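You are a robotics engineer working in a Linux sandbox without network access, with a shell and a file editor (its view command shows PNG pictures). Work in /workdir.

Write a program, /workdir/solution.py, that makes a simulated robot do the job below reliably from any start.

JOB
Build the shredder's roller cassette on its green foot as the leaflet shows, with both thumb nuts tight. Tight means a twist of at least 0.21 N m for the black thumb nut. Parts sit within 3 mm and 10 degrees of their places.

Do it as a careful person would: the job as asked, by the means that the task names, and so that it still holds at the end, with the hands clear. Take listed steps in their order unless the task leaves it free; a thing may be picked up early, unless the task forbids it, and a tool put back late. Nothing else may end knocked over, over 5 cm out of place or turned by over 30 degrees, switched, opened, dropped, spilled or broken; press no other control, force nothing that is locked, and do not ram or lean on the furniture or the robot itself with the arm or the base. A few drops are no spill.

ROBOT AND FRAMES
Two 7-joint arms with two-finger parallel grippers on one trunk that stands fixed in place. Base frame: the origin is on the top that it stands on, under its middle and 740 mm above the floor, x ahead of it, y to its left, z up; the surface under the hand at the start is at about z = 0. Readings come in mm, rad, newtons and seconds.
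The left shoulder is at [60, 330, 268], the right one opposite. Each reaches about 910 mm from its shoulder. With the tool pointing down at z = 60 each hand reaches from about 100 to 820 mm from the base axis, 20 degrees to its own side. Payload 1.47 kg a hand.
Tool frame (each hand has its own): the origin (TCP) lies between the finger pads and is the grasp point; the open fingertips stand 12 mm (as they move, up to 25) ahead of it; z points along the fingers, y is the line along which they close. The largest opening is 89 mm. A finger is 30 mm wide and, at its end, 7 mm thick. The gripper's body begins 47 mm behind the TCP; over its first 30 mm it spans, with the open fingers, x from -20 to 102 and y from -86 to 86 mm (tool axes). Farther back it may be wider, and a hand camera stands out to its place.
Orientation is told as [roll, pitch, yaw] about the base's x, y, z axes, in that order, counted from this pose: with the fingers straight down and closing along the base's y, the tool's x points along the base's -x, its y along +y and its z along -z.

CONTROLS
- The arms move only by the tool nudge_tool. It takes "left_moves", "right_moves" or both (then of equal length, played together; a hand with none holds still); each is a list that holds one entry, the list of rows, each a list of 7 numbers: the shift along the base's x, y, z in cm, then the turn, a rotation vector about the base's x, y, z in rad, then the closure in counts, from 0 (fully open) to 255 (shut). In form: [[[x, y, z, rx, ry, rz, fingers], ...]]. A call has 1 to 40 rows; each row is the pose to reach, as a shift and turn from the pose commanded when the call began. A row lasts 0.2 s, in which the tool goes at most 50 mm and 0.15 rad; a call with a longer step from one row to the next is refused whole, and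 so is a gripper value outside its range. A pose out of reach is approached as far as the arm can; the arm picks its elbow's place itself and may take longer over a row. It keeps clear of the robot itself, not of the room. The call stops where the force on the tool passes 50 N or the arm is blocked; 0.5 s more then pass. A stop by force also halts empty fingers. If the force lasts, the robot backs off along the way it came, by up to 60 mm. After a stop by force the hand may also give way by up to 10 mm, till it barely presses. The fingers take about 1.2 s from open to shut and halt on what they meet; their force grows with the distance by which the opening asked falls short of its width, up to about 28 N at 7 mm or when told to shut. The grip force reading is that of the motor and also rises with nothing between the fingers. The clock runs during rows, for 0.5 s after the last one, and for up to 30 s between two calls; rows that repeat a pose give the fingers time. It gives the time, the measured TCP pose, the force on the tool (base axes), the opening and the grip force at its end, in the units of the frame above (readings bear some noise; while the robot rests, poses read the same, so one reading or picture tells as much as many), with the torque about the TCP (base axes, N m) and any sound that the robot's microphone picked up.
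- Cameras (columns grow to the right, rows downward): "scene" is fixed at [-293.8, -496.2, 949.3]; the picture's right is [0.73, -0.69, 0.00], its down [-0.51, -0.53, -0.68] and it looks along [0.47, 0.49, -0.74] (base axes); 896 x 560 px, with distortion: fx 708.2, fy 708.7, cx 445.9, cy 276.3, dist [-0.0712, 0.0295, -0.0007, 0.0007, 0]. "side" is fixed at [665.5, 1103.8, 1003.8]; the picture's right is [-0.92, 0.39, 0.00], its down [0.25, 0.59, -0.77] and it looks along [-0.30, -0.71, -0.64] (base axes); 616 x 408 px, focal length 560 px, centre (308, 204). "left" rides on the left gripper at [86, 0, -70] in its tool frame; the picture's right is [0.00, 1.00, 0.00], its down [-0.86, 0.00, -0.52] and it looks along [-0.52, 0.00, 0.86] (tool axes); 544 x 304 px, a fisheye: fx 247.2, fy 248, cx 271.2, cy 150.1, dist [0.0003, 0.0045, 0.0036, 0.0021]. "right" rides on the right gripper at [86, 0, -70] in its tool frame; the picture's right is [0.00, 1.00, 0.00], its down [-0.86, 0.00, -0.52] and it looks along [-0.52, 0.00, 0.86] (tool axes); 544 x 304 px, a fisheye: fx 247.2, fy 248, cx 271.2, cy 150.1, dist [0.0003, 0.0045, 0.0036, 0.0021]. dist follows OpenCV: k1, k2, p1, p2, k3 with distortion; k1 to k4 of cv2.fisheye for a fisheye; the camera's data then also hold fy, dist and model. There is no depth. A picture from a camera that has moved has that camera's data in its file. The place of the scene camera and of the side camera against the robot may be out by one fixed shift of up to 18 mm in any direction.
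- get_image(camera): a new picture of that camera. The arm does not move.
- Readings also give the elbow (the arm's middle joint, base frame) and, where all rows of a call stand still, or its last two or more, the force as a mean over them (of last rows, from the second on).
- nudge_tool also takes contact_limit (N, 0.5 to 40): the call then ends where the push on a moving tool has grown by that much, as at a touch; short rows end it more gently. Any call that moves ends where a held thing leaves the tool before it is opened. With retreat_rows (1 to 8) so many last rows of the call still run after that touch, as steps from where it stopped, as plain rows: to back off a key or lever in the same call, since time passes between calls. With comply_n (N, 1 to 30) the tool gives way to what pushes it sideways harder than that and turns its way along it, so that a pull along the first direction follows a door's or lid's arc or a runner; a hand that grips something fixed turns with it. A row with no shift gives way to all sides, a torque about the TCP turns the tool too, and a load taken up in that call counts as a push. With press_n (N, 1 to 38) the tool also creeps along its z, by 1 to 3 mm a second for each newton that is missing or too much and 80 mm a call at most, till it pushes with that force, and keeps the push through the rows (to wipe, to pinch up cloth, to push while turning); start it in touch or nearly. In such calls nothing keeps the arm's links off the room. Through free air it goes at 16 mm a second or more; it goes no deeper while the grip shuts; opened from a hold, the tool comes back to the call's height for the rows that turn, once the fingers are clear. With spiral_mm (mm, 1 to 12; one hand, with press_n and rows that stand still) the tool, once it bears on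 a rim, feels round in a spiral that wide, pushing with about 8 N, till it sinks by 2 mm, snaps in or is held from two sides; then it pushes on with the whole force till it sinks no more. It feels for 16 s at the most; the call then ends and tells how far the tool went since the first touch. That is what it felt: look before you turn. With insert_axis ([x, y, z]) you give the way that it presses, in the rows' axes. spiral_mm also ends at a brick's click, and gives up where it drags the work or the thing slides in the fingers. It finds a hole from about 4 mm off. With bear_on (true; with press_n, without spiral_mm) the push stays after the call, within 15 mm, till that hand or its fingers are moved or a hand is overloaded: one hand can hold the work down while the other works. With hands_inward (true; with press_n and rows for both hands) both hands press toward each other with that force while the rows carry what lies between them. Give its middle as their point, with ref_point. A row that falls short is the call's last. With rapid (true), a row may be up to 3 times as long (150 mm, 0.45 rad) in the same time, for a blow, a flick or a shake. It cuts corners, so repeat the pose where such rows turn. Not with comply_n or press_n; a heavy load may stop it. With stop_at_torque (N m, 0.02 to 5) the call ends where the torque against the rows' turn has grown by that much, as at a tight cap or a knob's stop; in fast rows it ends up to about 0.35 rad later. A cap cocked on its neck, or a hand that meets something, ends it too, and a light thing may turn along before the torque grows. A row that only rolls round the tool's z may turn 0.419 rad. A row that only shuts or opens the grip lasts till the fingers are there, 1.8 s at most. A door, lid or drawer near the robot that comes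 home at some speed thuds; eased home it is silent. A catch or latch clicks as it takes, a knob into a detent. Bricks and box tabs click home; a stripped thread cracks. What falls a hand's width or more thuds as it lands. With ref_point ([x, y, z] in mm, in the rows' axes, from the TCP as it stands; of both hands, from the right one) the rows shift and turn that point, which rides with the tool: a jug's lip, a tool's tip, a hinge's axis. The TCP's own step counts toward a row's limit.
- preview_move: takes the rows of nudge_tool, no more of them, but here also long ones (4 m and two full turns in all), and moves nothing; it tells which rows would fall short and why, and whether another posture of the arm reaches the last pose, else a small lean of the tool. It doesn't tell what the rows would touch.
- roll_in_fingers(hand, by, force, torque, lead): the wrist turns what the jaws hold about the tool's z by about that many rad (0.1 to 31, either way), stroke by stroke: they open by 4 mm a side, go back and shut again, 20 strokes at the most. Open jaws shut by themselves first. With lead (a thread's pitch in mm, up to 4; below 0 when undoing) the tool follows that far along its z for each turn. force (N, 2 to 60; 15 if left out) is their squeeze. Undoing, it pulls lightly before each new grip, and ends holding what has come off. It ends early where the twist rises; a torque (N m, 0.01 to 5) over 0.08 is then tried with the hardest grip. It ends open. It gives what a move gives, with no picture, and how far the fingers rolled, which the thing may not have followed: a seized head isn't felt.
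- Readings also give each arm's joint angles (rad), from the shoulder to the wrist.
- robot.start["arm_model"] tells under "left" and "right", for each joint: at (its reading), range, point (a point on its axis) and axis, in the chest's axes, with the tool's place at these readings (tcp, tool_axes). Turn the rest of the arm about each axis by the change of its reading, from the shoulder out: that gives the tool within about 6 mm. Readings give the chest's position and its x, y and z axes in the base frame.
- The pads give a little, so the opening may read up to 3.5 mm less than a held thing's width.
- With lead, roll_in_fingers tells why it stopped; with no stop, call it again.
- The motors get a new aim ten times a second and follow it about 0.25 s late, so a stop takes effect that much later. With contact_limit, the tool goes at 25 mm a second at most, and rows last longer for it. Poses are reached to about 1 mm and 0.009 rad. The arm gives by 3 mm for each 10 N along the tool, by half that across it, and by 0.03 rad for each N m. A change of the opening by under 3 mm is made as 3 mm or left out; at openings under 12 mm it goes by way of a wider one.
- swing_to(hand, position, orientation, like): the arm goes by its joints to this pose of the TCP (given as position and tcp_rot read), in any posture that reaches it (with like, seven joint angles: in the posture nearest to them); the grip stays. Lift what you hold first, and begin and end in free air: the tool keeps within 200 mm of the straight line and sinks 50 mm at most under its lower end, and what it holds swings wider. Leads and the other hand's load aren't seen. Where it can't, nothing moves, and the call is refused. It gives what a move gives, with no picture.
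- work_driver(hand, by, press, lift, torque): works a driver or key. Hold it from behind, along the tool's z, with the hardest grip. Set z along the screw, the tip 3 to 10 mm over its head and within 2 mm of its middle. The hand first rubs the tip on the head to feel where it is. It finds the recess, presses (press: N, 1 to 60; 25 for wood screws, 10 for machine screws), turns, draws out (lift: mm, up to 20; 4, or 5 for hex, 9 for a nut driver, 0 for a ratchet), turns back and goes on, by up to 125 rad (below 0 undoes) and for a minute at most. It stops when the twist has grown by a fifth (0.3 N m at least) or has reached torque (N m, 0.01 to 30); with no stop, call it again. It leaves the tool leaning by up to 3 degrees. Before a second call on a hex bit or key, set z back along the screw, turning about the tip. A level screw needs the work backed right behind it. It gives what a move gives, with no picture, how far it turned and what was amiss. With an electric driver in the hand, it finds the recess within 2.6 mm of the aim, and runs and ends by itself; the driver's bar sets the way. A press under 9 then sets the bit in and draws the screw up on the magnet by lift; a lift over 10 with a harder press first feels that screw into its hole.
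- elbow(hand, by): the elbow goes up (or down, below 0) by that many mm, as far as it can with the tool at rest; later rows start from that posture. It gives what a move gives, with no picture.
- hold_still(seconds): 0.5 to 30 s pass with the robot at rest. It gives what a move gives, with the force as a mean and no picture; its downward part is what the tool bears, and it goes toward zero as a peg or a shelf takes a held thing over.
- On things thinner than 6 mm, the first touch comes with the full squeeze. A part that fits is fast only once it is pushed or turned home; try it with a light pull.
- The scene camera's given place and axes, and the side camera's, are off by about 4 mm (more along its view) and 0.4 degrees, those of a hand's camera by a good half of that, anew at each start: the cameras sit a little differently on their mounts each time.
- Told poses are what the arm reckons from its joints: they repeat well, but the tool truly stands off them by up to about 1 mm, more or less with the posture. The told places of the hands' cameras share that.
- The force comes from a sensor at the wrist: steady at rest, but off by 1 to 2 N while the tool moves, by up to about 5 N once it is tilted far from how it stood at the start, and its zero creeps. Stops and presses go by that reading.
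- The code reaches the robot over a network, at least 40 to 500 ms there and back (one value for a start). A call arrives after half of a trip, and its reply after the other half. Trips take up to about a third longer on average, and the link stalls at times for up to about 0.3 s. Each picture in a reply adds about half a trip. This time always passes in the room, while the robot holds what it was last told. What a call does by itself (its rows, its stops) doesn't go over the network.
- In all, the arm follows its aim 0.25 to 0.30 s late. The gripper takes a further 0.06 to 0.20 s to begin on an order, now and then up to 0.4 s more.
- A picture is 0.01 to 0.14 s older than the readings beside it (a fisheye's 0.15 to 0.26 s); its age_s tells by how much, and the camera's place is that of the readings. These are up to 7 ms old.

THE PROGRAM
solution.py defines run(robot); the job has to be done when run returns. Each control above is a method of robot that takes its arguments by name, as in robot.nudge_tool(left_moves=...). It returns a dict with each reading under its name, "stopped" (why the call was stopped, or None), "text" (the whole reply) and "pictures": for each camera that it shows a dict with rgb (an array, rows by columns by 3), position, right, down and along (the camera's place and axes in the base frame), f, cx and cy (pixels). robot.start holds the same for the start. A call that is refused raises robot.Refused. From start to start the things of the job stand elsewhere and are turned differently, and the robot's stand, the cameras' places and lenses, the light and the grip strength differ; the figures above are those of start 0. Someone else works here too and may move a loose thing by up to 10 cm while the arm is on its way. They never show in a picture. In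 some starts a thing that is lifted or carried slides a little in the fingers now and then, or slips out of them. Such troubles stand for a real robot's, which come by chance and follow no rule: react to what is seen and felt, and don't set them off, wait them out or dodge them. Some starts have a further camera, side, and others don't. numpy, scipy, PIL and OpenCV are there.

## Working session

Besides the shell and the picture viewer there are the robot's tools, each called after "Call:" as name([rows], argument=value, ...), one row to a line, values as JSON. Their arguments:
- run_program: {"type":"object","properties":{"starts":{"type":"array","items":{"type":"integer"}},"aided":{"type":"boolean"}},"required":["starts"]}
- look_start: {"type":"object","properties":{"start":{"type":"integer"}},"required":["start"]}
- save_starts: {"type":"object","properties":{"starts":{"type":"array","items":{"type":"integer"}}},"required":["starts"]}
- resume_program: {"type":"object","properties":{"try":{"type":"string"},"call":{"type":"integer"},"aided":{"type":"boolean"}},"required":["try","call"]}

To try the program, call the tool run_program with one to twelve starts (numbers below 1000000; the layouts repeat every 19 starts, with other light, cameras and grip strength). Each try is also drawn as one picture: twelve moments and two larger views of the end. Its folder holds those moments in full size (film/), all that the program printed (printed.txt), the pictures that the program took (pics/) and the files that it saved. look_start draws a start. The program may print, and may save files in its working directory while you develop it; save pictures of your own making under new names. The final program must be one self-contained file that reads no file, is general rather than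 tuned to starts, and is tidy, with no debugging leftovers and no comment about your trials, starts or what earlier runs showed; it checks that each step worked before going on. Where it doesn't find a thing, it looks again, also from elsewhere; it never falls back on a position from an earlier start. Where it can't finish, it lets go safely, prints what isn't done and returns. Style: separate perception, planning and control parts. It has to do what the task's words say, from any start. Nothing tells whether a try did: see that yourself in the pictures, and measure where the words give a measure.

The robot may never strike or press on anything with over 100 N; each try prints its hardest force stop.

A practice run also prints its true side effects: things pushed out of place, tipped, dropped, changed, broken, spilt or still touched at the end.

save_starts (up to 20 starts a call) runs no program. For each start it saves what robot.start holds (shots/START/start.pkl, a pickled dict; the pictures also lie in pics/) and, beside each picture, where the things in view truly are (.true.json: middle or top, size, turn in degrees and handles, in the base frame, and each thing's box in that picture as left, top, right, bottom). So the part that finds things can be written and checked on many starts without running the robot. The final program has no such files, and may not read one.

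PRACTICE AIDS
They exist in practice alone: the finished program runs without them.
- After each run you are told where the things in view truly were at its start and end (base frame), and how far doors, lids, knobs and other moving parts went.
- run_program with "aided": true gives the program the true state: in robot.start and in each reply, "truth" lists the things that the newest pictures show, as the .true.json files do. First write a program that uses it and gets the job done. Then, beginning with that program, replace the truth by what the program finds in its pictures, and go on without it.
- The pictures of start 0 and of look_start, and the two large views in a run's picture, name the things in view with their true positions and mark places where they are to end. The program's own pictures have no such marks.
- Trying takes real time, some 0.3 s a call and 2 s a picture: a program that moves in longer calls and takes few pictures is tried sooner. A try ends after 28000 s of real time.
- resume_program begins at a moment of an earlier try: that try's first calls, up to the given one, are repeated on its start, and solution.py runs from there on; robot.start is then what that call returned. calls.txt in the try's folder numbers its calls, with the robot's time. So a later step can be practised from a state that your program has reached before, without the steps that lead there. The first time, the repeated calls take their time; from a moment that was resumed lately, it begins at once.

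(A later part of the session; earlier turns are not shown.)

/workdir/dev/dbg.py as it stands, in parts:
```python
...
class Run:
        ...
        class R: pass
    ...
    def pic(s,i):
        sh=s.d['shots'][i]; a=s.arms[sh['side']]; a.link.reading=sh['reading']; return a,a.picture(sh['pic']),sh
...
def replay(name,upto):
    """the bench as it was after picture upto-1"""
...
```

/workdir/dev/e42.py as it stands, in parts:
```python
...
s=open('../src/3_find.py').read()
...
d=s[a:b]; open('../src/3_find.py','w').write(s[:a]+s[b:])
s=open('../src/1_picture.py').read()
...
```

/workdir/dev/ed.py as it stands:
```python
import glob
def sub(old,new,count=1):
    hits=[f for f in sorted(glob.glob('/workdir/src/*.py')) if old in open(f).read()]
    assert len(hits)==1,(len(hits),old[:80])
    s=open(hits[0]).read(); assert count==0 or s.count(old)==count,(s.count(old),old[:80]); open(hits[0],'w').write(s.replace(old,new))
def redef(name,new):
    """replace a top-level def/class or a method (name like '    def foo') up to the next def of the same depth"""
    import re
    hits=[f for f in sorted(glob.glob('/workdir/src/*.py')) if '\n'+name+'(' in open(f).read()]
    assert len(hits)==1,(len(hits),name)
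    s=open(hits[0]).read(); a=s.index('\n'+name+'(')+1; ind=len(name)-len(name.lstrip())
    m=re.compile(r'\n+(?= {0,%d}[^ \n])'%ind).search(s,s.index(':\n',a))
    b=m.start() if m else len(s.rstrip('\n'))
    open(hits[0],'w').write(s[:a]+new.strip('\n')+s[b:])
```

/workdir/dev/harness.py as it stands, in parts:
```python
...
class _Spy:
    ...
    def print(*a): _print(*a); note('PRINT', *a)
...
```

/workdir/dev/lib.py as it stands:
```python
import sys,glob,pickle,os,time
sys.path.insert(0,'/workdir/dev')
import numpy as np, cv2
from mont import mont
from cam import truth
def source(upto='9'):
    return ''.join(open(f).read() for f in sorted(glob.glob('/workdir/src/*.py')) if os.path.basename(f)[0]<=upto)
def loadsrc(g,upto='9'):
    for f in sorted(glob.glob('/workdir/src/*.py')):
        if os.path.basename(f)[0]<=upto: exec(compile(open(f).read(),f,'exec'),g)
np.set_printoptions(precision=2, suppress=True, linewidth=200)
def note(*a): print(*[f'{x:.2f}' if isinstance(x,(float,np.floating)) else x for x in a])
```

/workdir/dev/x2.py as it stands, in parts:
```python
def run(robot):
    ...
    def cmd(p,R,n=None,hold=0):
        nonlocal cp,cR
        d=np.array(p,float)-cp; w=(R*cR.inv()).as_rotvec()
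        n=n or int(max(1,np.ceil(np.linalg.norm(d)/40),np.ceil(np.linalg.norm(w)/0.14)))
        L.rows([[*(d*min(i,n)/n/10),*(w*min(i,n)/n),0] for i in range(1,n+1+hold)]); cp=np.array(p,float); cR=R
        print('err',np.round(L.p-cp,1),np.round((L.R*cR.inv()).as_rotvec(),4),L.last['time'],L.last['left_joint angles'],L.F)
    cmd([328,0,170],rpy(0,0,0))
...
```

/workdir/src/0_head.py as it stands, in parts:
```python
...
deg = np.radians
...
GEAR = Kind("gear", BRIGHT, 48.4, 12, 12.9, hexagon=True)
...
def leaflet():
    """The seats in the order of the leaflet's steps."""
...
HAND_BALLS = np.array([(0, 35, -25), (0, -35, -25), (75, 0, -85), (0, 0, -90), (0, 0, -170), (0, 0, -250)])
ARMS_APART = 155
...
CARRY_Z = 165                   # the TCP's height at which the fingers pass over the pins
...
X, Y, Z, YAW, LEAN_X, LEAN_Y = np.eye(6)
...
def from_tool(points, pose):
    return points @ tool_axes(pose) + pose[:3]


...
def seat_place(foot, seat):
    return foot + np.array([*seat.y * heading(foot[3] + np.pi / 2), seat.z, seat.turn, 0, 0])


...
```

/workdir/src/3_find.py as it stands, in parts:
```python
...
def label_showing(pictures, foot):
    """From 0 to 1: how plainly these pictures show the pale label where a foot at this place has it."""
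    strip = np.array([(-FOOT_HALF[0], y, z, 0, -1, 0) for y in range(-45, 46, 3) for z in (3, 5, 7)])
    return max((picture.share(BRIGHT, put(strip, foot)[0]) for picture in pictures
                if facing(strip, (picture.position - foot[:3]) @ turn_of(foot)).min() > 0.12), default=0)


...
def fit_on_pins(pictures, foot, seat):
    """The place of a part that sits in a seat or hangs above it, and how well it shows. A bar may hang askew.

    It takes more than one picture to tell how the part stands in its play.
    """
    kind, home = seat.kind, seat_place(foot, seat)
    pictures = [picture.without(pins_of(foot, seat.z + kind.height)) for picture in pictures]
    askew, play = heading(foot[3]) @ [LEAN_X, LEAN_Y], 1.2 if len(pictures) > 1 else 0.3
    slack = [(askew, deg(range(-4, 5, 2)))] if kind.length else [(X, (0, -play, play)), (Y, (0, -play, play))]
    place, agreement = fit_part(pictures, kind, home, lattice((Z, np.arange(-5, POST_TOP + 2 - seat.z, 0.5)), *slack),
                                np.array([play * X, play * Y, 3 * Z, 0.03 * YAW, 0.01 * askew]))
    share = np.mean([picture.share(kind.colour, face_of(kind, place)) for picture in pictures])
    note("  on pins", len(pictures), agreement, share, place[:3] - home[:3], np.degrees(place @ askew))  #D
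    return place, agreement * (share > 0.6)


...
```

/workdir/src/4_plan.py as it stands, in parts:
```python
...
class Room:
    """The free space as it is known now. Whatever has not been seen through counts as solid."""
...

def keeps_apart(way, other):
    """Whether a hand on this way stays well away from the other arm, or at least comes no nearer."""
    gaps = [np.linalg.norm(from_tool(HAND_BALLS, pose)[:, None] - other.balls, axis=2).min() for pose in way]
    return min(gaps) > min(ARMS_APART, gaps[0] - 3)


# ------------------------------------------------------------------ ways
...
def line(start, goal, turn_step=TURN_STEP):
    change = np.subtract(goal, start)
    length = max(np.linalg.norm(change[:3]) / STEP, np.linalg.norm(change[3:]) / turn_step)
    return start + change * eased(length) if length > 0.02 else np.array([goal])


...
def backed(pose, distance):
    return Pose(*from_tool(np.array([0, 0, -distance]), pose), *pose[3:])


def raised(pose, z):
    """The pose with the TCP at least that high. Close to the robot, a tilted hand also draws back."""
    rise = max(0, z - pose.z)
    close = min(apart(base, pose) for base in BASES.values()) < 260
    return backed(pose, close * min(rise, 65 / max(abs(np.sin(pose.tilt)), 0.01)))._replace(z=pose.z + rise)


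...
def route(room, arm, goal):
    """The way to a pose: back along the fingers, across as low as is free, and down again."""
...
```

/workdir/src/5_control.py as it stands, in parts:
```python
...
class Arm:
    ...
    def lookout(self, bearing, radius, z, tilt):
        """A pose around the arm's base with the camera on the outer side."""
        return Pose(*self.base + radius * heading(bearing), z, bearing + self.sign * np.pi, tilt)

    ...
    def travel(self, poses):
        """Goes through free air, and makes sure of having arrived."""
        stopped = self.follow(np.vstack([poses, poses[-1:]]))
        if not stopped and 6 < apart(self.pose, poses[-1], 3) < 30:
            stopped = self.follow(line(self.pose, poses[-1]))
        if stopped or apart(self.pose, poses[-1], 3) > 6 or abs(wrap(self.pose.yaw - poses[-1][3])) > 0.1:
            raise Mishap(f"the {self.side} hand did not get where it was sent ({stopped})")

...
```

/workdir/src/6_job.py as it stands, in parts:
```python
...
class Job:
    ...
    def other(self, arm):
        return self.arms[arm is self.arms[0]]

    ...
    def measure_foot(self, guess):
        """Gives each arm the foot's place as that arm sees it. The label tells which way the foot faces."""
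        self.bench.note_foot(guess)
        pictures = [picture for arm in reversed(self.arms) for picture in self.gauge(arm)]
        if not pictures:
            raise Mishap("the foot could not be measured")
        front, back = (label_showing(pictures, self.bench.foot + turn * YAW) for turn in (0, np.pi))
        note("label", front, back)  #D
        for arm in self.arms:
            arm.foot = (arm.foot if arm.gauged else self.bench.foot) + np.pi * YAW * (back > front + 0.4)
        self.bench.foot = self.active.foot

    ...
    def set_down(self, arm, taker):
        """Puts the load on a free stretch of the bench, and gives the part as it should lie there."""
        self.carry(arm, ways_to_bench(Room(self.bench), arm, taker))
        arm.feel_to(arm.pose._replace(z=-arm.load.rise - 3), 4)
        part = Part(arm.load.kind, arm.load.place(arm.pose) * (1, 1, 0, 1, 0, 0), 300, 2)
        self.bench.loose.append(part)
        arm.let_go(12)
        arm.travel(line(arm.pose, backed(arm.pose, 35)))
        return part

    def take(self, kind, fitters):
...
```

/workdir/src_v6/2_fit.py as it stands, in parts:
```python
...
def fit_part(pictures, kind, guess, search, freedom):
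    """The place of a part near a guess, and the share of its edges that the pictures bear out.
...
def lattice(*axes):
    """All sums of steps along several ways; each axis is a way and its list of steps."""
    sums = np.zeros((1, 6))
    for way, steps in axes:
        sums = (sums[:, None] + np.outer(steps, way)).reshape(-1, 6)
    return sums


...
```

Call:
run_program(starts=[7,11,2,5], aided=true)

```text
start 7: the program ran to its end; ended at 2215 s after 1352 calls; force stops 0; side effects: none; picture: runs/052_start7/film.png
truly, at the start (base frame, mm): cream gear middle [447.0, 406.0, 6.0], turned 132.0 degrees; cream gear middle [652.0, 267.0, 6.0], turned 133.0 degrees; black gear cover middle [11.0, 174.0, 4.0], turned 141.0 degrees; ribbed steel ring middle [488.0, 582.0, 6.0], turned 61.0 degrees; blue spacer middle [56.0, -101.0, 6.0], turned -13.0 degrees; ribbed steel ring middle [312.0, 534.0, 6.0], turned -35.0 degrees; blue spacer middle [218.0, 295.0, 6.0], turned 121.0 degrees; ribbed steel ring middle [610.0, 395.0, 6.0], turned 94.0 degrees; blue spacer middle [158.0, 166.0, 6.0], turned -92.0 degrees; ribbed steel ring middle [642.0, 553.0, 6.0], turned -98.0 degrees; blue spacer middle [200.0, 119.0, 6.0], turned -63.0 degrees; ribbed steel ring middle [283.0, 351.0, 6.0], turned 160.0 degrees; blue spacer middle [131.0, -2.0, 6.0], turned 134.0 degrees; green end plate middle [240.0, -176.0, 5.0], turned -44.0 degrees; bronze bush middle [559.0, 442.0, 9.0], turned 121.0 degrees; bronze bush middle [371.0, 387.0, 9.0], turned 166.0 degrees
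truly, at the end (base frame, mm): cream gear middle [324.0, 211.0, 24.0], turned 176.0 degrees; cream gear middle [324.0, 211.0, 98.0], turned 160.0 degrees; black gear cover middle [11.0, 174.0, 4.0], turned 141.0 degrees; ribbed steel ring middle [488.0, 582.0, 6.0], turned 61.0 degrees; blue spacer middle [56.0, -101.0, 6.0], turned -13.0 degrees; ribbed steel ring middle [312.0, 534.0, 6.0], turned -35.0 degrees; blue spacer middle [218.0, 295.0, 6.0], turned 121.0 degrees; ribbed steel ring middle [610.0, 395.0, 6.0], turned 94.0 degrees; blue spacer middle [158.0, 166.0, 6.0], turned -92.0 degrees; ribbed steel ring middle [642.0, 553.0, 6.0], turned -98.0 degrees; blue spacer middle [200.0, 119.0, 6.0], turned -63.0 degrees; ribbed steel ring middle [283.0, 351.0, 6.0], turned 160.0 degrees; blue spacer middle [131.0, -2.0, 6.0], turned 134.0 degrees; green end plate middle [240.0, -176.0, 5.0], turned -44.0 degrees; bronze bush middle [559.0, 442.0, 9.0], turned 121.0 degrees; bronze bush middle [371.0, 387.0, 9.0], turned 166.0 degrees
MODE right ungauged
Trying again, as the gear is not on its pins.
Trying again, as the gear is not on its pins.
Trying again, as no gear is in sight and in reach.
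Trying again, as no gear is in sight and in reach.
Trying again, as no gear is in sight and in reach.
Trying again, as the gear is no longer where it was.
Trying again, as the gear is no longer where it was.
Trying again, as no gear is in sight and in reach.
Trying again, as the gear is no longer where it was.
Trying again, as no gear is in sight and in reach.
Not done, as the gear could not be seated. Still to be fitted: gear, gear, gear cover, ring, spacer, ring, spacer, ring, spacer, ring, spacer, ring, spacer, end plate, bush, bush, thumb nut, thumb nut.
sim 2215 s, real 1829 s, cpu 375 s, 1352 calls, 400 pics

start 11: the program ran to its end; ended at 1572 s after 802 calls; force stops 0; side effects: none; picture: runs/052_start11/film.png
truly, at the start (base frame, mm): cream gear middle [271.0, -39.0, 6.0], turned 114.0 degrees; cream gear middle [135.0, -163.0, 6.0], turned 34.0 degrees; black gear cover middle [175.0, -514.0, 4.0], turned 28.0 degrees; ribbed steel ring middle [139.0, -5.0, 6.0], turned 100.0 degrees; blue spacer middle [487.0, -200.0, 6.0], turned -95.0 degrees; ribbed steel ring middle [456.0, -347.0, 6.0], turned -172.0 degrees; blue spacer middle [179.0, -267.0, 6.0], turned 87.0 degrees; ribbed steel ring middle [235.0, 66.0, 6.0], turned 78.0 degrees; blue spacer middle [336.0, -616.0, 6.0], turned -77.0 degrees; ribbed steel ring middle [367.0, 69.0, 6.0], turned -13.0 degrees; blue spacer middle [280.0, -678.0, 6.0], turned 103.0 degrees; ribbed steel ring middle [612.0, 40.0, 6.0], turned -172.0 degrees; blue spacer middle [167.0, -347.0, 6.0], turned 34.0 degrees; green end plate middle [459.0, -592.0, 5.0], turned -108.0 degrees; bronze bush middle [334.0, -505.0, 9.0], turned -150.0 degrees; bronze bush middle [442.0,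 -38.0, 9.0], turned 74.0 degrees
truly, at the end (base frame, mm): cream gear middle [330.0, -228.0, 24.0], turned 91.0 degrees; cream gear middle [330.0, -272.0, 24.0], turned 40.0 degrees; black gear cover middle [330.0, -250.0, 35.0], turned 90.0 degrees; ribbed steel ring middle [330.0, -272.0, 78.0], turned -140.0 degrees; blue spacer middle [330.0, -272.0, 67.0], turned -94.0 degrees; ribbed steel ring middle [330.0, -272.0, 56.0], turned -140.0 degrees; blue spacer middle [330.0, -228.0, 78.0], turned 125.0 degrees; ribbed steel ring middle [330.0, -228.0, 67.0], turned 92.0 degrees; ribbed steel ring middle [330.0, -228.0, 45.0], turned -30.0 degrees; ribbed steel ring middle [330.0, -228.0, 89.0], turned -151.0 degrees; blue spacer middle [330.0, -272.0, 89.0], turned 49.0 degrees; green end plate middle [330.0, -250.0, 101.0], turned -90.0 degrees; bronze bush middle [330.0, -272.0, 106.0], turned -139.0 degrees; bronze bush middle [330.0, -228.0, 106.0], turned 168.0 degrees; black thumb nut middle [330.0, -325.0, 115.0], turned 130.0 degrees; black thumb nut middle [330.0, -175.0, 115.0], turned -75.0 degrees
MODE left no reach
Trying again, as the fingers missed the ring.
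Trying again, as the fingers did not get down to the spacer.
A thumb nut is tightened to 0.27 N m.
A thumb nut is tightened to 0.24 N m.
The cassette is built and both thumb nuts are tight.
sim 1572 s, real 1429 s, cpu 96 s, 802 calls, 143 pics

start 2: the program ran to its end; ended at 2664 s after 1638 calls; force stops 0; side effects: none; picture: runs/052_start2/film.png
truly, at the start (base frame, mm): cream gear middle [215.0, 315.0, 6.0], turned 169.0 degrees; cream gear middle [192.0, 532.0, 6.0], turned -143.0 degrees; black gear cover middle [120.0, -93.0, 4.0], turned -91.0 degrees; ribbed steel ring middle [104.0, 484.0, 6.0], turned 30.0 degrees; blue spacer middle [228.0, -161.0, 6.0], turned -35.0 degrees; ribbed steel ring middle [348.0, 302.0, 6.0], turned 157.0 degrees; blue spacer middle [399.0, 64.0, 6.0], turned 70.0 degrees; ribbed steel ring middle [401.0, 499.0, 6.0], turned -55.0 degrees; blue spacer middle [233.0, -352.0, 6.0], turned 145.0 degrees; ribbed steel ring middle [394.0, 412.0, 6.0], turned 90.0 degrees; blue spacer middle [276.0, -106.0, 6.0], turned 168.0 degrees; ribbed steel ring middle [197.0, 161.0, 6.0], turned 45.0 degrees; blue spacer middle [510.0, -163.0, 6.0], turned -90.0 degrees; green end plate middle [377.0, -162.0, 5.0], turned -87.0 degrees; bronze bush middle [248.0, -19.0, 9.0], turned 105.0 degrees; bronze bush middle [203.0, -13.0, 9.0], turned 71.0 degrees
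truly, at the end (base frame, mm): cream gear middle [280.0, 78.0, 24.0], turned 160.0 degrees; cream gear middle [280.0, 122.0, 24.0], turned 149.0 degrees; black gear cover middle [280.0, 100.0, 35.0], turned -90.0 degrees; ribbed steel ring middle [280.0, 122.0, 89.0], turned -31.0 degrees; blue spacer middle [280.0, 78.0, 67.0], turned -36.0 degrees; ribbed steel ring middle [280.0, 122.0, 67.0], turned 90.0 degrees; blue spacer middle [279.0, 78.0, 45.0], turned 69.0 degrees; ribbed steel ring middle [280.0, 78.0, 56.0], turned -80.0 degrees; blue spacer middle [280.0, 78.0, 89.0], turned 121.0 degrees; ribbed steel ring middle [280.0, 122.0, 45.0], turned 92.0 degrees; blue spacer middle [279.0, 122.0, 56.0], turned 153.0 degrees; ribbed steel ring middle [280.0, 78.0, 78.0], turned 100.0 degrees; blue spacer middle [280.0, 122.0, 78.0], turned -60.0 degrees; green end plate middle [280.0, 100.0, 101.0], turned -90.0 degrees; bronze bush middle [340.0, -128.0, 9.0], turned -159.0 degrees; bronze bush middle [280.0, 122.0, 106.0], turned 131.0 degrees
MODE right no reach
Trying again, as the left hand did not get where it was sent (stopped in row 10 (left hand): the held thing left the tool; the commanded pose is now the measured one).
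Trying again, as the left hand did not get where it was sent (stopped in row 18 (left hand): the held thing left the tool; the commanded pose is now the measured one).
Trying again, as the left hand did not get where it was sent (stopped in row 6 (left hand): the held thing left the tool; the commanded pose is now the measured one).
Trying again, as the left hand did not get where it was sent (stopped in row 7 (left hand): the held thing left the tool; the commanded pose is now the measured one).
Trying again, as no bush is in sight and in reach.
Trying again, as no bush is in sight and in reach.
Trying again, as no bush is in sight and in reach.
Trying again, as no bush is in sight and in reach.
Trying again, as no bush is in sight and in reach.
Trying again, as no bush is in sight and in reach.
Trying again, as no bush is in sight and in reach.
Trying again, as no bush is in sight and in reach.
Trying again, as no bush is in sight and in reach.
Not done, as the bush could not be seated. Still to be fitted: bush, thumb nut, thumb nut.
sim 2664 s, real 2280 s, cpu 446 s, 1638 calls, 432 pics

start 5: the program ran to its end; ended at 1368 s after 582 calls; force stops 0; side effects: none; picture: runs/052_start5/film.png
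truly, at the start (base frame, mm): cream gear middle [434.0, 398.0, 6.0], turned 132.0 degrees; cream gear middle [244.0, 457.0, 6.0], turned -157.0 degrees; black gear cover middle [171.0, -43.0, 4.0], turned 6.0 degrees; ribbed steel ring middle [556.0, 412.0, 6.0], turned 172.0 degrees; blue spacer middle [479.0, -68.0, 6.0], turned 16.0 degrees; ribbed steel ring middle [392.0, -110.0, 6.0], turned -102.0 degrees; blue spacer middle [116.0, -257.0, 6.0], turned 13.0 degrees; ribbed steel ring middle [254.0, 326.0, 6.0], turned 60.0 degrees; blue spacer middle [507.0, 5.0, 6.0], turned -171.0 degrees; ribbed steel ring middle [153.0, 152.0, 6.0], turned 119.0 degrees; blue spacer middle [434.0, -221.0, 6.0], turned 122.0 degrees; ribbed steel ring middle [366.0, 235.0, 6.0], turned 134.0 degrees; blue spacer middle [378.0, -357.0, 6.0], turned -155.0 degrees; green end plate middle [551.0, -286.0, 5.0], turned 107.0 degrees; bronze bush middle [224.0, 35.0, 9.0], turned -76.0 degrees; bronze bush middle [411.0, 77.0, 9.0], turned 169.0 degrees
truly, at the end (base frame, mm): cream gear middle [330.0, 72.0, 24.0], turned 89.0 degrees; cream gear middle [330.0, 28.0, 24.0], turned 159.0 degrees; black gear cover middle [330.0, 50.0, 35.0], turned -90.0 degrees; ribbed steel ring middle [330.0, 72.0, 67.0], turned 91.0 degrees; blue spacer middle [331.0, 28.0, 45.0], turned 30.0 degrees; ribbed steel ring middle [330.0, 28.0, 56.0], turned -141.0 degrees; blue spacer middle [330.0, 28.0, 89.0], turned -53.0 degrees; ribbed steel ring middle [330.0, 28.0, 78.0], turned 39.0 degrees; blue spacer middle [330.0, 28.0, 67.0], turned -155.0 degrees; ribbed steel ring middle [330.0, 72.0, 89.0], turned 149.0 degrees; blue spacer middle [331.0, 72.0, 56.0], turned 115.0 degrees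; ribbed steel ring middle [330.0, 72.0, 45.0], turned 150.0 degrees; blue spacer middle [330.0, 72.0, 78.0], turned -165.0 degrees; green end plate middle [330.0, 50.0, 101.0], turned 90.0 degrees; bronze bush middle [330.0, 72.0, 106.0], turned -46.0 degrees; bronze bush middle [330.0, 28.0, 106.0], turned 79.0 degrees
MODE right no reach
A thumb nut is tightened to 0.25 N m.
A thumb nut is tightened to 0.25 N m.
The cassette is built and both thumb nuts are tight.
sim 1368 s, real 1251 s, cpu 59 s, 582 calls, 90 pics
```

```bash
cd /workdir; grep -v "    pic\|    truth" runs/052_start7/log.txt | head -70 | cut -c1-220; grep -h "^label\|gauge" runs/052_*/log.txt
```

```text
PRINT MODE right ungauged
  parked right True [ 337.2 -245.8]
  parked left True [277.5 641.3]
  parked right True [ 336.6 -244.9]
gauge left [340.11 226.97] 134.93 [-0.79 -2.03  5.32  0.18 -0.47 -0.56] 0.82 4
label 0.00 0
KNOWN [('ring', 487, 587, 6), ('ring', 643, 556, 5), ('bush', 560, 446, 6), ('thumb nut', 76, 130, 1), ('gear', 653, 268, 6), ('ring', 613, 401, 7), ('spacer', 52, -98, 4), ('spacer', 128, 1, 5), ('gear cover', 7, 177, 3
STEP gear 22 18 74.20
  closer [446.71 407.27   0.     0.21   0.     0.  ] [446.71 407.27  24.29   3.7    0.  ] 64 1.34
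  grip 48.0 22.4 [-0.41 -0.27  0.21 -0.    0.  ]
  carry 22 56.50
  in hand [0.73 0.65 0.65 0.57 0.57] [-0.09 -0.1  -0.09 -0.23  0.08]
    stop 64 stopped in row 11 (left hand): the force on the tool changed by as much as was asked; the commanded pose now lies on the row's line, as far along as the tool got
  lowered 92.01 [ 0.1 -0.7 39.6  0.   0. ]
  on pins 1 0.56 0.91 [-0.24 -0.39  8.57] -0.07
  on pins 5 0.49 0.99 [ 1.61  0.49 -5.55] 0.09
PRINT Trying again, as the gear is not on its pins.
STEP gear 22 18 128.50
  on pins 1 0.51 0.91 [-0.29 -0.35  7.62] -0.08
  on pins 5 0.48 0.99 [ 1.36  1.28 -5.01] 0.08
  stray gear [324.57 210.34  25.08] 0.51/14/35 0.50/12/29 0.50/12/29 0.50/12/29 0.50/10/23
  level? [ 0.7 -0. ]
  STRAY gear [320.25 212.8   14.18   0.     0.17   0.59]
  closer [652.67 268.53   0.     0.23   0.     0.  ] [652.67 268.53  24.29   3.37   0.  ] 64 2.68
  grip 48.0 22.1 [ 0.03 -0.73  0.71  0.    0.  ]
  carry 24 57.00
  in hand [0.62 0.54 0.52 0.46 0.46] [ 0.43 -0.29  0.44 -0.23 -0.06]
    stop 129 stopped in row 11 (left hand): the force on the tool changed by as much as was asked; the commanded pose now lies on the row's line, as far along as the tool got
  lowered 91.34 [-0.5  -0.2  38.9   0.   -0.01]
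  on pins 1 0.98 1.00 [ 0.19  0.27 73.56] -0.10
  on pins 5 0.99 1.00 [ 0.05  0.06 73.53] 0.39
HANGS 73.53
  grip 48.0 22.0 [-0.18 -0.19  0.38  0.    0.  ]
    stop 149 stopped in row 4 (left hand): the force on the tool changed by as much as was asked; the commanded pose now lies on the row's line, as far along as the tool got
  lowered 91.63 [ 0.   0.  39.3  0.   0. ]
  on pins 1 0.51 0.88 [ 0.29 -0.01 10.58] -0.03
  on pins 5 0.46 0.91 [ 1.37  0.68 -5.44] 0.08
PRINT Trying again, as the gear is not on its pins.
STEP gear 22 18 261.20
  on pins 1 0.56 0.91 [0.26 0.04 9.51] -0.03
  on pins 5 0.46 0.92 [ 1.39  0.86 -5.79] 0.07
  stray gear [325.68 218.13  89.38] 0.34/86/3 0.34/86/3 0.34/85/2 0.34/86/3 0.34/85/5
  stray gear [414.74 297.99  14.01] 0.02/24/78 0.02/26/98 0.02/26/102 0.02/27/118 0.02/21/60
  parked left True [278.1 640.9]
  parked right True [ 336.9 -245.5]
  parked left True [278.  641.4]
  parked left True [278.  641.1]
  parked right True [ 337.7 -243.7]
  parked left True [277.6 641.2]
  parked left True [277.8 641.1]
  parked right True [ 336.5 -244.9]
  parked left True [278.3 640.9]
  stray gear [324.95 218.46  89.48] 0.34/85/4 0.34/85/4 0.34/86/5 0.34/85/3 0.34/85/6
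  stray gear [414.49 298.07  14.78] 0.03/24/84 0.03/25/96 0.02/27/115 0.02/22/65 0.01/26/97
  margin 25
  margin 40
  margin 55
  margin 70
PRINT Trying again, as no gear is in sight and in reach.
STEP gear 22 18 521.90
  on pins 1 0.48 0.91 [-0.25  0.22  8.98] -0.04
  on pins 5 0.46 0.94 [-0.09 -1.58 -5.51] -0.04
  stray gear [325.14 218.41  88.67] 0.35/86/2 0.35/86/3 0.35/86/3 0.35/86/4 0.34/86/3
  stray gear [414.41 298.29  13.99] 0.03/26/99 0.02/24/85 0.02/27/119 0.02/26/102 0.02/21/59
  parked left True [277.8 641.1]
  parked right True [ 337.3 -244.4]
  parked left True [277.9 641.6]
  parked left True [278.  641.6]
  parked right True [ 336.6 -245.3]
  parked left True [278.  641.4]
gauge right [ 329.93 -251.37] 179.90 [ 0.53  1.49 -5.45  0.   -0.17 -0.21] 0.85 4
gauge left [ 330.35 -250.31] 180.18 [-0.94  0.27 -2.63 -0.04  0.08 -0.32] 0.84 4
label 0.00 1.00
gauge right [280.46 100.59] 179.77 [ 0.28  1.59 -0.1  -0.47  0.15  0.14] 0.85 4
gauge left [280.46 100.33] 179.83 [ 0.48 -1.35 -1.92  0.15 -0.5  -0.28] 0.86 4
label 0.00 0.84
gauge right [331.86  49.16] 179.78 [-0.72  0.14 -2.89  0.16  0.03 -0.01] 0.86 4
gauge left [330.51  50.17] 179.68 [ 0.86  0.82 -0.45 -0.01 -0.52 -0.38] 0.85 4
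label 0.00 0.86
PRINT MODE right ungauged
gauge left [340.11 226.97] 134.93 [-0.79 -2.03  5.32  0.18 -0.47 -0.56] 0.82 4
label 0.00 0
```

```bash
cd /workdir; grep -v "    pic\|    truth" runs/052_start2/log.txt | awk '/STEP bush/{c++} c>=1' | head -90 | cut -c1-220
```

```text
STEP bush 22 97 927.80
  closer [203.59 -12.7    0.    -0.     0.     0.  ] [203.59 -12.7   35.39   0.52   0.  ] 39 4.22
  grip 24.0 25.1 [ 0.01 -0.    0.01  0.   -0.  ]
  carry 23 67.40
  in hand [0.84 0.76 0.76 0.68 0.68] [ 0.27 -0.25  0.26  0.   -0.02]
  lowered 97.66 [ 0.   -0.1  -0.34  0.    0.01]
  on pins 1 0.95 1.00 [ 0.21 -0.31  0.5 ] 0.11
STEP bush -22 97 963.40
  closer [248.86 -18.69   0.     0.     0.     0.  ] [246.04 -23.58  39.54   1.05  -0.58] 39 10.96
  grip 23.6 25.1 [ 0.16 -0.12 -0.44  0.01 -0.  ]
  relay left left
  carry 8 71.10
    stop 525 stopped in row 10 (left hand): the force on the tool changed by as much as was asked; the commanded pose now lies on the row's line, as far along as the tool got
  closer [186.15  -4.51   0.     0.     0.     0.  ] [186.15  -4.51  35.39   0.79   0.  ] 39 2.46
  grip 24.0 24.8 [ 0.45 -0.19  0.01 -0.    0.  ]
  carry 21 67.40
    stop 536 stopped in row 7 (left hand): the held thing left the tool; the commanded pose is now the measured one
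PRINT Trying again, as the left hand did not get where it was sent (stopped in row 7 (left hand): the held thing left the tool; the commanded pose is now the measured one).
STEP bush -22 97 1004.00
  on pins 1 0.17 0.09 [-0.28 -0.3  24.79] -0.02
  on pins 5 0.17 0.00 [-1.42 -1.67 10.32] 0.02
  stray bush [181.3    9.8   14.86] 1.04/2/13 1.04/2/12 1.03/2/11 1.03/1/11 1.03/2/12
  level? [0.7  0.37 0.4 ]
  STRAY bush [180.8    6.86   1.68   0.    -0.22   0.  ]
  grip 25.6 27.4 [-0.4  -0.4   0.25 -0.   -0.  ]
  righting [177.3   13.3   33.25   2.36   0.2 ] 0.04 0.74
  carry 14 65.75
    stop 578 stopped in row 10 (left hand): the force on the tool changed by as much as was asked; the commanded pose now lies on the row's line, as far along as the tool got
  parked left True [278.  641.3]
  stray bush [ 323.51 -132.06   13.31] 0.99/7/68 0.99/8/67 0.85/-0/0 0.85/-0/0 0.84/0/2
  level? [0.7  0.34 0.43]
  STRAY bush [ 319.65 -123.55    7.22    0.      1.09    0.46]
  parked right True [ 277.5 -641.6]
  grip 24.0 25.9 [ 0.23 -0.57 -0.01  0.   -0.  ]
  righting [ 324.87 -135.93   30.71    1.97   -0.2 ] 0.90 3.23
  carry 20 55.82
    stop 611 stopped in row 9 (left hand): the force on the tool changed by as much as was asked; the commanded pose now lies on the row's line, as far along as the tool got
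  parked left False [ 300.9 -142.4]
  parked left False [ 301.  -142.3]
  parked left False [ 301.  -142.3]
  TRUST bush [ 342.46 -128.56    0.      1.51    0.      0.  ] 4
  parked right True [ 278.  -640.9]
  unreachable left [ 342.46 -128.56   35.39    1.51    0.  ]
  unreachable left [ 342.46 -128.56   35.39    4.12    0.  ]
  unreachable left [ 343.6  -130.86   38.06    2.03    0.22]
  unreachable left [ 343.89 -126.42   38.06    0.98   -0.22]
  unreachable left [ 342.46 -128.56   35.39    0.46    0.  ]
  unreachable left [ 339.87 -128.38   39.41    3.08    0.44]
  unreachable left [ 340.13 -129.71   39.41    0.46   -0.44]
  unreachable left [ 337.41 -131.05   39.54    0.46   -0.58]
  unreachable left [ 335.34 -129.97   39.36    3.34    0.66]
  unreachable left [ 341.04 -130.69   38.06    4.12   -0.22]
  unreachable left [ 344.8  -127.41   39.41    0.46    0.44]
  unreachable left [ 343.89 -126.42   38.06    4.12    0.22]
  margin 25
  unreachable left [ 343.91 -126.39   39.41    4.12   -0.44]
  unreachable left [ 342.46 -128.56   35.39    3.6     0.  ]
  unreachable left [ 345.6  -123.87   39.54    4.12   -0.58]
  unreachable left [ 339.94 -129.06   38.06    0.2     0.22]
  unreachable left [ 344.8  -121.68   39.36    1.24    0.66]
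  unreachable left [ 343.89 -126.42   38.06    0.98   -0.22]
  unreachable left [ 342.46 -128.56   35.39    0.46    0.  ]
  unreachable left [ 340.13 -129.71   39.41    3.6     0.44]
  unreachable left [ 340.51 -130.27   39.41    0.72   -0.44]
  parked left False [ 300.9 -142.5]
  unreachable right [ 342.46 -128.56   35.39   -1.9     0.  ]
  unreachable left [ 337.41 -131.05   39.54    0.46   -0.58]
  unreachable left [ 335.95 -131.77   39.36    3.6     0.66]
  margin 40
  unreachable left [ 341.04 -130.69   38.06    4.12   -0.22]
  unreachable left [ 344.8  -127.41   39.41    0.46    0.44]
  unreachable left [ 344.77 -127.42   38.06    3.6     0.22]
  unreachable left [ 343.91 -126.39   39.41    4.12   -0.44]
  unreachable left [ 342.46 -128.56   35.39    3.6     0.  ]
  parked left False [ 300.9 -142.5]
  unreachable right [ 342.46 -128.56   35.39   -4.52    0.  ]
  parked left False [ 300.9 -142.5]
  unreachable right [ 344.4  -126.86   38.06   -2.42    0.22]
  parked left False [ 300.9 -142.5]
  unreachable right [ 341.64 -130.99   38.06   -1.9    -0.22]
  unreachable left [ 345.6  -123.87   39.54    4.12   -0.58]
  unreachable left [ 340.16 -129.69   38.06    0.46    0.22]
  unreachable left [ 349.34 -130.89   39.36   -0.33    0.66]
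  unreachable left [ 343.89 -126.42   38.06    0.98   -0.22]
  margin 55
  unreachable left [ 342.46 -128.56   35.39    0.46    0.  ]
  unreachable left [ 340.13 -129.71   39.41    3.6     0.44]
  parked left False [ 300.9 -142.5]
  unreachable right [ 342.46 -128.56   35.39   -0.59    0.  ]
  parked left False [ 300.9 -142.5]
```

```bash
cd /workdir/dev; grep -n "" ../runs/052_start2/log.txt | grep -B12 -A8 "parked left False" | head -40 | cut -c1-200; cat > v32.py <<'E'
from dbg import *
r=Run('052_start2'); C=r.d['calls']
k=[i for i,c in enumerate(C) if abs(c['left_position'][0]-300.9)<0.5 and abs(c['left_position'][1]+142.4)<0.5][0]
for c in C[k-4:k+2]: print(np.array(c['left_position']),np.array(c['left_tcp_rot']),np.array(c['left_joint angles']),np.array(c['right_position']),np.array(c['right_elbow']))
job=r.job; job.link.reading=C[k]; L,R=job.arms
rr,b=replay('052_start2',24)
room=Room(b)
way=route(room,L,L.lookout(deg(55),380,400,0.1))
g=[np.linalg.norm(from_tool(HAND_BALLS,p)[:,None]-R.balls,axis=2).min() for p in way]
print(np.round(g)); print(way[:14]); print(L.pose)
E
python3 v32.py
```

```text
399:    pic 124 right call 597
400:    truth bronze bush [322.0, -132.0, 11.0] 128.00 66 tcp [ 323.1 -131.9  174.5]
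401:    pic 125 right call 600
402:    truth bronze bush [322.0, -132.0, 11.0] 128.00 66 tcp [ 323.3 -131.5  175.6]
403:  stray bush [ 323.51 -132.06   13.31] 0.99/7/68 0.99/8/67 0.85/-0/0 0.85/-0/0 0.84/0/2
404:  level? [0.7  0.34 0.43]
405:  STRAY bush [ 319.65 -123.55    7.22    0.      1.09    0.46]
406:  parked right True [ 277.5 -641.6]
407:  grip 24.0 25.9 [ 0.23 -0.57 -0.01  0.   -0.  ]
408:  righting [ 324.87 -135.93   30.71    1.97   -0.2 ] 0.90 3.23
409:  carry 20 55.82
410:    stop 611 stopped in row 9 (left hand): the force on the tool changed by as much as was asked; the commanded pose now lies on the row's line, as far along as the tool got
411:  parked left False [ 300.9 -142.4]
412:    pic 126 right call 616
413:    pic 127 right call 619
414:  parked left False [ 301.  -142.3]
415:  parked left False [ 301.  -142.3]
416:  TRUST bush [ 342.46 -128.56    0.      1.51    0.      0.  ] 4
417:  parked right True [ 278.  -640.9]
418:  unreachable left [ 342.46 -128.56   35.39    1.51    0.  ]
419:  unreachable left [ 342.46 -128.56   35.39    4.12    0.  ]
420:  unreachable left [ 343.6  -130.86   38.06    2.03    0.22]
421:  unreachable left [ 343.89 -126.42   38.06    0.98   -0.22]
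422:  unreachable left [ 342.46 -128.56   35.39    0.46    0.  ]
423:  unreachable left [ 339.87 -128.38   39.41    3.08    0.44]
--
428:  unreachable left [ 344.8  -127.41   39.41    0.46    0.44]
429:  unreachable left [ 343.89 -126.42   38.06    4.12    0.22]
430:  margin 25
431:  unreachable left [ 343.91 -126.39   39.41    4.12   -0.44]
432:  unreachable left [ 342.46 -128.56   35.39    3.6     0.  ]
433:  unreachable left [ 345.6  -123.87   39.54    4.12   -0.58]
434:  unreachable left [ 339.94 -129.06   38.06    0.2     0.22]
435:  unreachable left [ 344.8  -121.68   39.36    1.24    0.66]
436:  unreachable left [ 343.89 -126.42   38.06    0.98   -0.22]
437:  unreachable left [ 342.46 -128.56   35.39    0.46    0.  ]
438:  unreachable left [ 340.13 -129.71   39.41    3.6     0.44]
439:  unreachable left [ 340.51 -130.27   39.41    0.72   -0.44]
440:  parked left False [ 300.9 -142.5]
441:  unreachable right [ 342.46 -128.56   35.39   -1.9     0.  ]
[ 325.1 -136.5   30.7] [ 0.   -0.2   1.97] [ 0.5   0.76  0.68  1.71 -0.53  1.09  0.23] [ 277.9 -641.4  400.4] [ -85.9 -521.9  442.9]
[ 327.1 -133.1   56.2] [-0.    0.9  -2.81] [ 1.2   0.61  0.19  1.88 -1.13  1.2   2.44] [ 277.9 -641.4  400.4] [ -85.9 -521.9  442.9]
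[ 328.  -133.6   27.6] [ 0.    0.9  -2.81] [ 1.21  0.68  0.17  1.86 -1.16  1.17  2.49] [ 277.9 -641.4  400.4] [ -85.9 -521.9  442.9]
[ 328.  -133.5   27.6] [ 0.    0.9  -2.81] [ 1.21  0.68  0.17  1.86 -1.16  1.17  2.49] [ 277.9 -641.4  400.4] [ -85.9 -521.9  442.9]
[ 300.9 -142.4   49.6] [ 0.    0.9  -2.81] [ 1.24  0.64  0.21  1.85 -1.11  1.23  2.48] [ 277.8 -641.4  400.4] [ -85.9 -521.9  442.9]
[ 301.  -142.3   49.5] [ 0.    0.9  -2.81] [ 1.24  0.64  0.21  1.85 -1.11  1.23  2.48] [ 369.4 -172.6  345.1] [ 104.  -518.8  494.1]
[144. 137. 136. 141. 145. 150. 165. 192. 225. 243. 252. 264. 289. 322. 359. 397. 436. 475. 514. 553. 591. 628. 665. 700. 734. 767. 798. 829. 857. 882. 904. 922. 938. 952. 965. 976. 985. 990. 993.]
[[ 300.9  -142.4    62.42    3.48    0.9 ]
 [ 300.9  -142.4    88.07    3.48    0.9 ]
 [ 300.9  -142.4   126.53    3.48    0.9 ]
 [ 300.9  -142.4   152.18    3.48    0.9 ]
 [ 300.9  -142.4   165.      3.48    0.9 ]
 [ 300.9  -142.4   179.17    3.48    0.9 ]
 [ 300.9  -142.4   207.5     3.48    0.9 ]
 [ 300.9  -142.4   250.      3.48    0.9 ]
 [ 300.9  -142.4   292.5     3.48    0.9 ]
 [ 300.9  -142.4   320.83    3.48    0.9 ]
 [ 300.9  -142.4   335.      3.48    0.9 ]
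 [ 312.37 -134.18  335.83    3.49    0.89]
 [ 334.49 -116.94  337.5     3.5     0.87]
 [ 365.59  -89.15  340.      3.53    0.84]]
Pose(x=np.float64(300.9), y=np.float64(-142.4), z=np.float64(49.6), yaw=np.float64(3.477185307179586), tilt=np.float64(0.902))
```

```bash
cd /workdir/dev; cat > e_gen3.py <<'E'
from ed import *
sub('''    """From 0 to 1: how plainly these pictures show the pale label where a foot at this place has it."""''',
    '''    """From 0 to 1: how pale the strip looks where a foot at this place has its label; 0.3 if it isn't seen."""''')
sub('> 0.12), default=0)','> 0.12), default=0.3)')
sub('back > front + 0.4','back > front + 0.25')
redef('def keeps_apart','''
def keeps_apart(way, other):
    """Whether a hand on this way stays well away from the other arm; one that starts near it may get away."""
    gaps = [np.linalg.norm(from_tool(HAND_BALLS, pose)[:, None] - other.balls, axis=2).min() for pose in way]
    return min(gaps) > min(ARMS_APART, gaps[0] - 20) and gaps[-1] > min(ARMS_APART, gaps[0] - 3)
''')
sub('''        arm.travel(line(arm.pose, backed(arm.pose, 35)))
        return part
''','''        clear = backed(arm.pose, 35)
        arm.travel(np.vstack([line(arm.pose, clear), line(clear, raised(clear, CARRY_Z))]))
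        return part
''')
sub('''    place, agreement = fit_part(pictures, kind, home, lattice((Z''','''    slack += [(YAW, deg((0, -4, 4, -8, 8)))] * (kind is GEAR)
    place, agreement = fit_part(pictures, kind, home, lattice((Z''')
E
python3 e_gen3.py
cat > v33.py <<'E'
from dbg import *
import glob
note=lambda *a:None
seats=leaflet()
for d in sorted(glob.glob('/workdir/runs/05[01]_*'))+['/workdir/runs/052_start7']:
    r=Run(d.split('/')[-1]); last=[]; seat=None; out=[]
    for l in r.log:
        if l.startswith('    pic'): last.append(int(l.split()[1]))
        if l.startswith('STEP'):
            w=l.split(); seat=[s for s in seats if s.kind is GEAR and str(s.y)==w[2]][0] if w[1]=='gear' and w[2]!='cover' else None
        if l.startswith('  on pins') and seat and len(out)<8:
            n=int(l.split()[2]); ps=[r.pic(i) for i in last[-n:]]
            t=time.time(); place,ag=fit_on_pins([p for _,p,_ in ps],ps[0][0].foot,seat)
            v=list(map(float,re.findall(r'-?\d+\.?\d*',l)))
            out.append(f'{n}:{v[1]:.2f}/{v[5]:.1f}>{ag:.2f}/{place[2]-seat.z:.1f}/{np.degrees(place[3]-seat_place(ps[0][0].foot,seat)[3]):.0f}')
    print(d.split('_')[-1],*out)
print(time.time()-t)
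E
python3 v33.py
```

```text
  on pins 1 1.00 1.00 [-0.31 -0.29  0.08] -0.01
  on pins 1 1.00 1.00 [-0.29 -0.25  0.93] -0.07
start45 1:1.00/0.1>1.00/0.1/-0 1:0.98/0.9>1.00/0.9/0
  on pins 1 0.98 1.00 [-0.26  0.22  1.  ] 0.10
  on pins 1 1.00 1.00 [-0.24 -0.24  0.42] -0.10
start51 1:0.96/1.0>0.98/1.0/0 1:1.00/0.4>1.00/0.4/0
  on pins 1 1.00 1.00 [ 0.09 -0.28  0.69] -0.04
  on pins 1 0.98 1.00 [-0.24 -0.25  0.97] -0.08
start52 1:1.00/0.7>1.00/0.7/0 1:0.98/0.9>0.98/1.0/-0
  on pins 1 0.98 0.97 [-0.25  0.29  0.37] 0.02
  on pins 1 0.98 0.97 [ 0.41 -0.29  0.42] -0.00
start53 1:0.98/0.4>0.98/0.4/-1 1:0.98/0.4>0.98/0.4/0
  on pins 1 1.00 0.97 [0.19 0.26 0.46] 0.08
  on pins 1 1.00 0.97 [ 0.34 -0.26  0.06] -0.04
start54 1:1.00/0.5>1.00/0.5/0 1:1.00/-0.1>1.00/0.1/0
  on pins 1 1.00 1.00 [ 0.03  0.28 -0.18] 0.05
  on pins 1 0.98 0.94 [-0.38 -0.27 -0.19] -0.07
start55 1:1.00/-0.1>1.00/-0.2/-0 1:0.98/-0.1>0.98/-0.2/-0
  on pins 1 0.94 1.00 [-0.04 -0.23  0.85] -0.12
  on pins 1 1.00 0.97 [ 0.09 -0.25  0.45] -0.07
start56 1:0.94/0.2>0.94/0.9/-0 1:1.00/0.4>1.00/0.5/1
  on pins 1 1.00 0.94 [-0.23 -0.28 -0.3 ] -0.06
  on pins 1 0.98 1.00 [ 0.34 -0.22  0.6 ] -0.13
start57 1:1.00/-0.3>1.00/-0.3/-1 1:0.98/0.6>0.98/0.6/0
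  on pins 1 0.96 1.00 [ 0.3  -0.3   0.44] -0.02
  on pins 1 0.98 1.00 [ 0.37 -0.26  0.9 ] -0.06
start58 1:0.96/0.4>0.96/0.4/0 1:0.98/1.0>0.98/0.9/-0
  on pins 1 1.00 0.97 [-0.03 -0.24  1.18] -0.08
  on pins 1 0.98 0.97 [ 0.33 -0.27  0.57] -0.05
start59 1:1.00/1.2>1.00/1.2/-1 1:0.98/0.6>0.98/0.6/0
  on pins 1 1.00 0.97 [-0.01 -0.22  0.75] -0.12
  on pins 1 0.98 0.94 [-0.22 -0.23  1.01] -0.13
start60 1:1.00/0.8>1.00/0.8/0 1:0.98/1.0>0.98/1.0/-0
  on pins 1 1.00 1.00 [-0.04 -0.22  0.13] -0.10
  on pins 1 0.96 0.97 [-0.05 -0.22  1.21] -0.11
start61 1:1.00/0.1>1.00/0.1/0 1:0.98/1.2>0.96/1.2/0
  on pins 1 1.00 1.00 [-0.35 -0.27  0.14] -0.05
  on pins 1 0.98 0.97 [-0.31 -0.27 -0.59] -0.06
start62 1:1.00/0.1>1.00/0.1/0 1:0.98/-0.7>0.98/-0.6/-1
  on pins 1 0.96 0.97 [ 0.22 -0.28  1.41] -0.05
  on pins 1 0.93 1.00 [-0.28 -0.37 10.74] 0.16
  on pins 5 0.95 0.98 [-0.11 -0.19 10.76] 0.65
  on pins 1 0.96 0.97 [-0.08 -0.31  0.89] 0.02
start63 1:0.98/1.5>0.96/1.4/3 1:0.95/10.7>0.93/10.7/0 5:0.96/10.8>0.95/10.8/0 1:0.98/-0.1>0.96/0.9/3
  on pins 1 1.00 0.97 [ 0.01  0.34 -0.12] -0.03
  on pins 1 0.94 0.94 [-0.31  0.1  -0.02] -0.08
start64 1:0.98/-0.1>1.00/-0.1/-1 1:0.94/-0.5>0.94/-0.0/0
  on pins 1 0.22 0.09 [ 0.33 -0.32 75.04] 0.01
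  on pins 5 0.22 0.10 [-0.31 -1.06 80.72] -0.09
  on pins 1 1.00 1.00 [-0.23 -0.27  1.9 ] -0.05
  on pins 1 0.98 0.97 [-0.28  0.29  0.94] 0.00
start65 1:0.20/74.9>0.00/75.0/0 5:0.20/81.8>0.00/80.7/-9 1:1.00/1.9>1.00/1.9/0 1:0.98/1.1>0.98/0.9/-0
  on pins 1 1.00 1.00 [-0.25  0.3   0.93] -0.01
  on pins 1 0.96 1.00 [-0.61  0.29  1.9 ] 0.04
start66 1:0.98/1.0>1.00/0.9/1 1:0.94/1.8>0.96/1.9/-0
  on pins 1 1.00 1.00 [-0.32 -0.23  0.77] -0.12
  on pins 1 0.98 1.00 [-0.44 -0.26  1.35] -0.05
start67 1:1.00/0.8>1.00/0.8/0 1:0.98/1.2>0.98/1.4/-0
  on pins 1 0.98 0.97 [0.04 0.25 0.3 ] 0.06
  on pins 1 0.98 0.97 [-0.27  0.26  0.11] 0.06
start68 1:1.00/0.4>0.98/0.3/0 1:0.98/0.1>0.98/0.1/1
  on pins 1 0.96 1.00 [-0.06 -0.29  0.35] -0.01
  on pins 1 0.98 0.97 [ 0.15 -0.34 10.51] 0.14
  on pins 5 0.96 0.99 [-0.11 -0.12 10.24] 0.69
  on pins 1 0.95 1.00 [ 0.05 -0.35 10.83] 0.15
  on pins 5 0.94 0.99 [ 0.   -0.07 10.75] 0.65
  on pins 1 0.98 0.97 [-0.02 -0.26 -0.33] -0.07
start69 1:0.96/0.4>0.96/0.4/-1 1:0.98/10.5>0.98/10.5/0 5:0.95/10.3>0.96/10.2/0 1:0.95/10.9>0.95/10.8/0 5:0.96/10.8>0.94/10.7/0 1:0.98/-0.2>0.98/-0.3/-2
  on pins 1 0.98 0.97 [-0.25 -0.05 -0.36] 0.07
  on pins 1 1.00 1.00 [-0.29 -0.32 -0.1 ] 0.04
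start70 1:0.98/-0.4>0.98/-0.4/1 1:1.00/-0.0>1.00/-0.1/0
  on pins 1 0.98 0.97 [-0.31 -0.29  0.58] -0.01
  on pins 1 0.98 1.00 [ 0.51 -0.26  0.6 ] -0.08
start71 1:0.98/0.6>0.98/0.6/-0 1:0.98/0.6>0.98/0.6/-0
  on pins 1 1.00 1.00 [-0.42  0.27  0.44] 0.05
  on pins 1 0.96 1.00 [-0.07 -0.23  1.57] -0.12
start72 1:0.98/0.5>1.00/0.4/-1 1:0.98/0.9>0.96/1.6/0
  on pins 1 0.96 1.00 [-0.45  0.27  0.95] 0.03
  on pins 1 1.00 0.94 [-0.23 -0.25  0.29] -0.04
start73 1:0.96/1.1>0.96/0.9/-0 1:1.00/0.3>1.00/0.3/0
  on pins 1 1.00 0.97 [ 0.29 -0.07  0.65] -0.09
  on pins 5 1.00 0.98 [-0.13 -0.12 -0.02] 0.05
  on pins 1 0.98 0.97 [0.28 0.26 0.73] -0.06
  on pins 5 0.99 0.96 [-0.13 -0.03 -0.25] 0.03
  on pins 1 0.98 1.00 [ 0.19  0.3  73.58] -0.04
  on pins 5 0.99 1.00 [ 0.04  0.05 73.52] 0.40
  on pins 1 1.00 1.00 [ 0.24 -0.03 73.88] 0.06
  on pins 5 0.99 1.00 [ 0.06 -0.04 73.74] 0.59
start7 1:0.56/8.6>1.00/0.6/-9 5:0.49/-5.5>1.00/-0.0/-9 1:0.51/7.6>0.98/0.7/-9 5:0.48/-5.0>0.99/-0.2/-9 1:0.98/73.6>0.98/73.6/1 5:0.99/73.5>0.99/73.5/1 1:0.51/10.6>1.00/73.9/-5 5:0.46/-5.4>0.99/73.7/-5
0.6887006759643555
```

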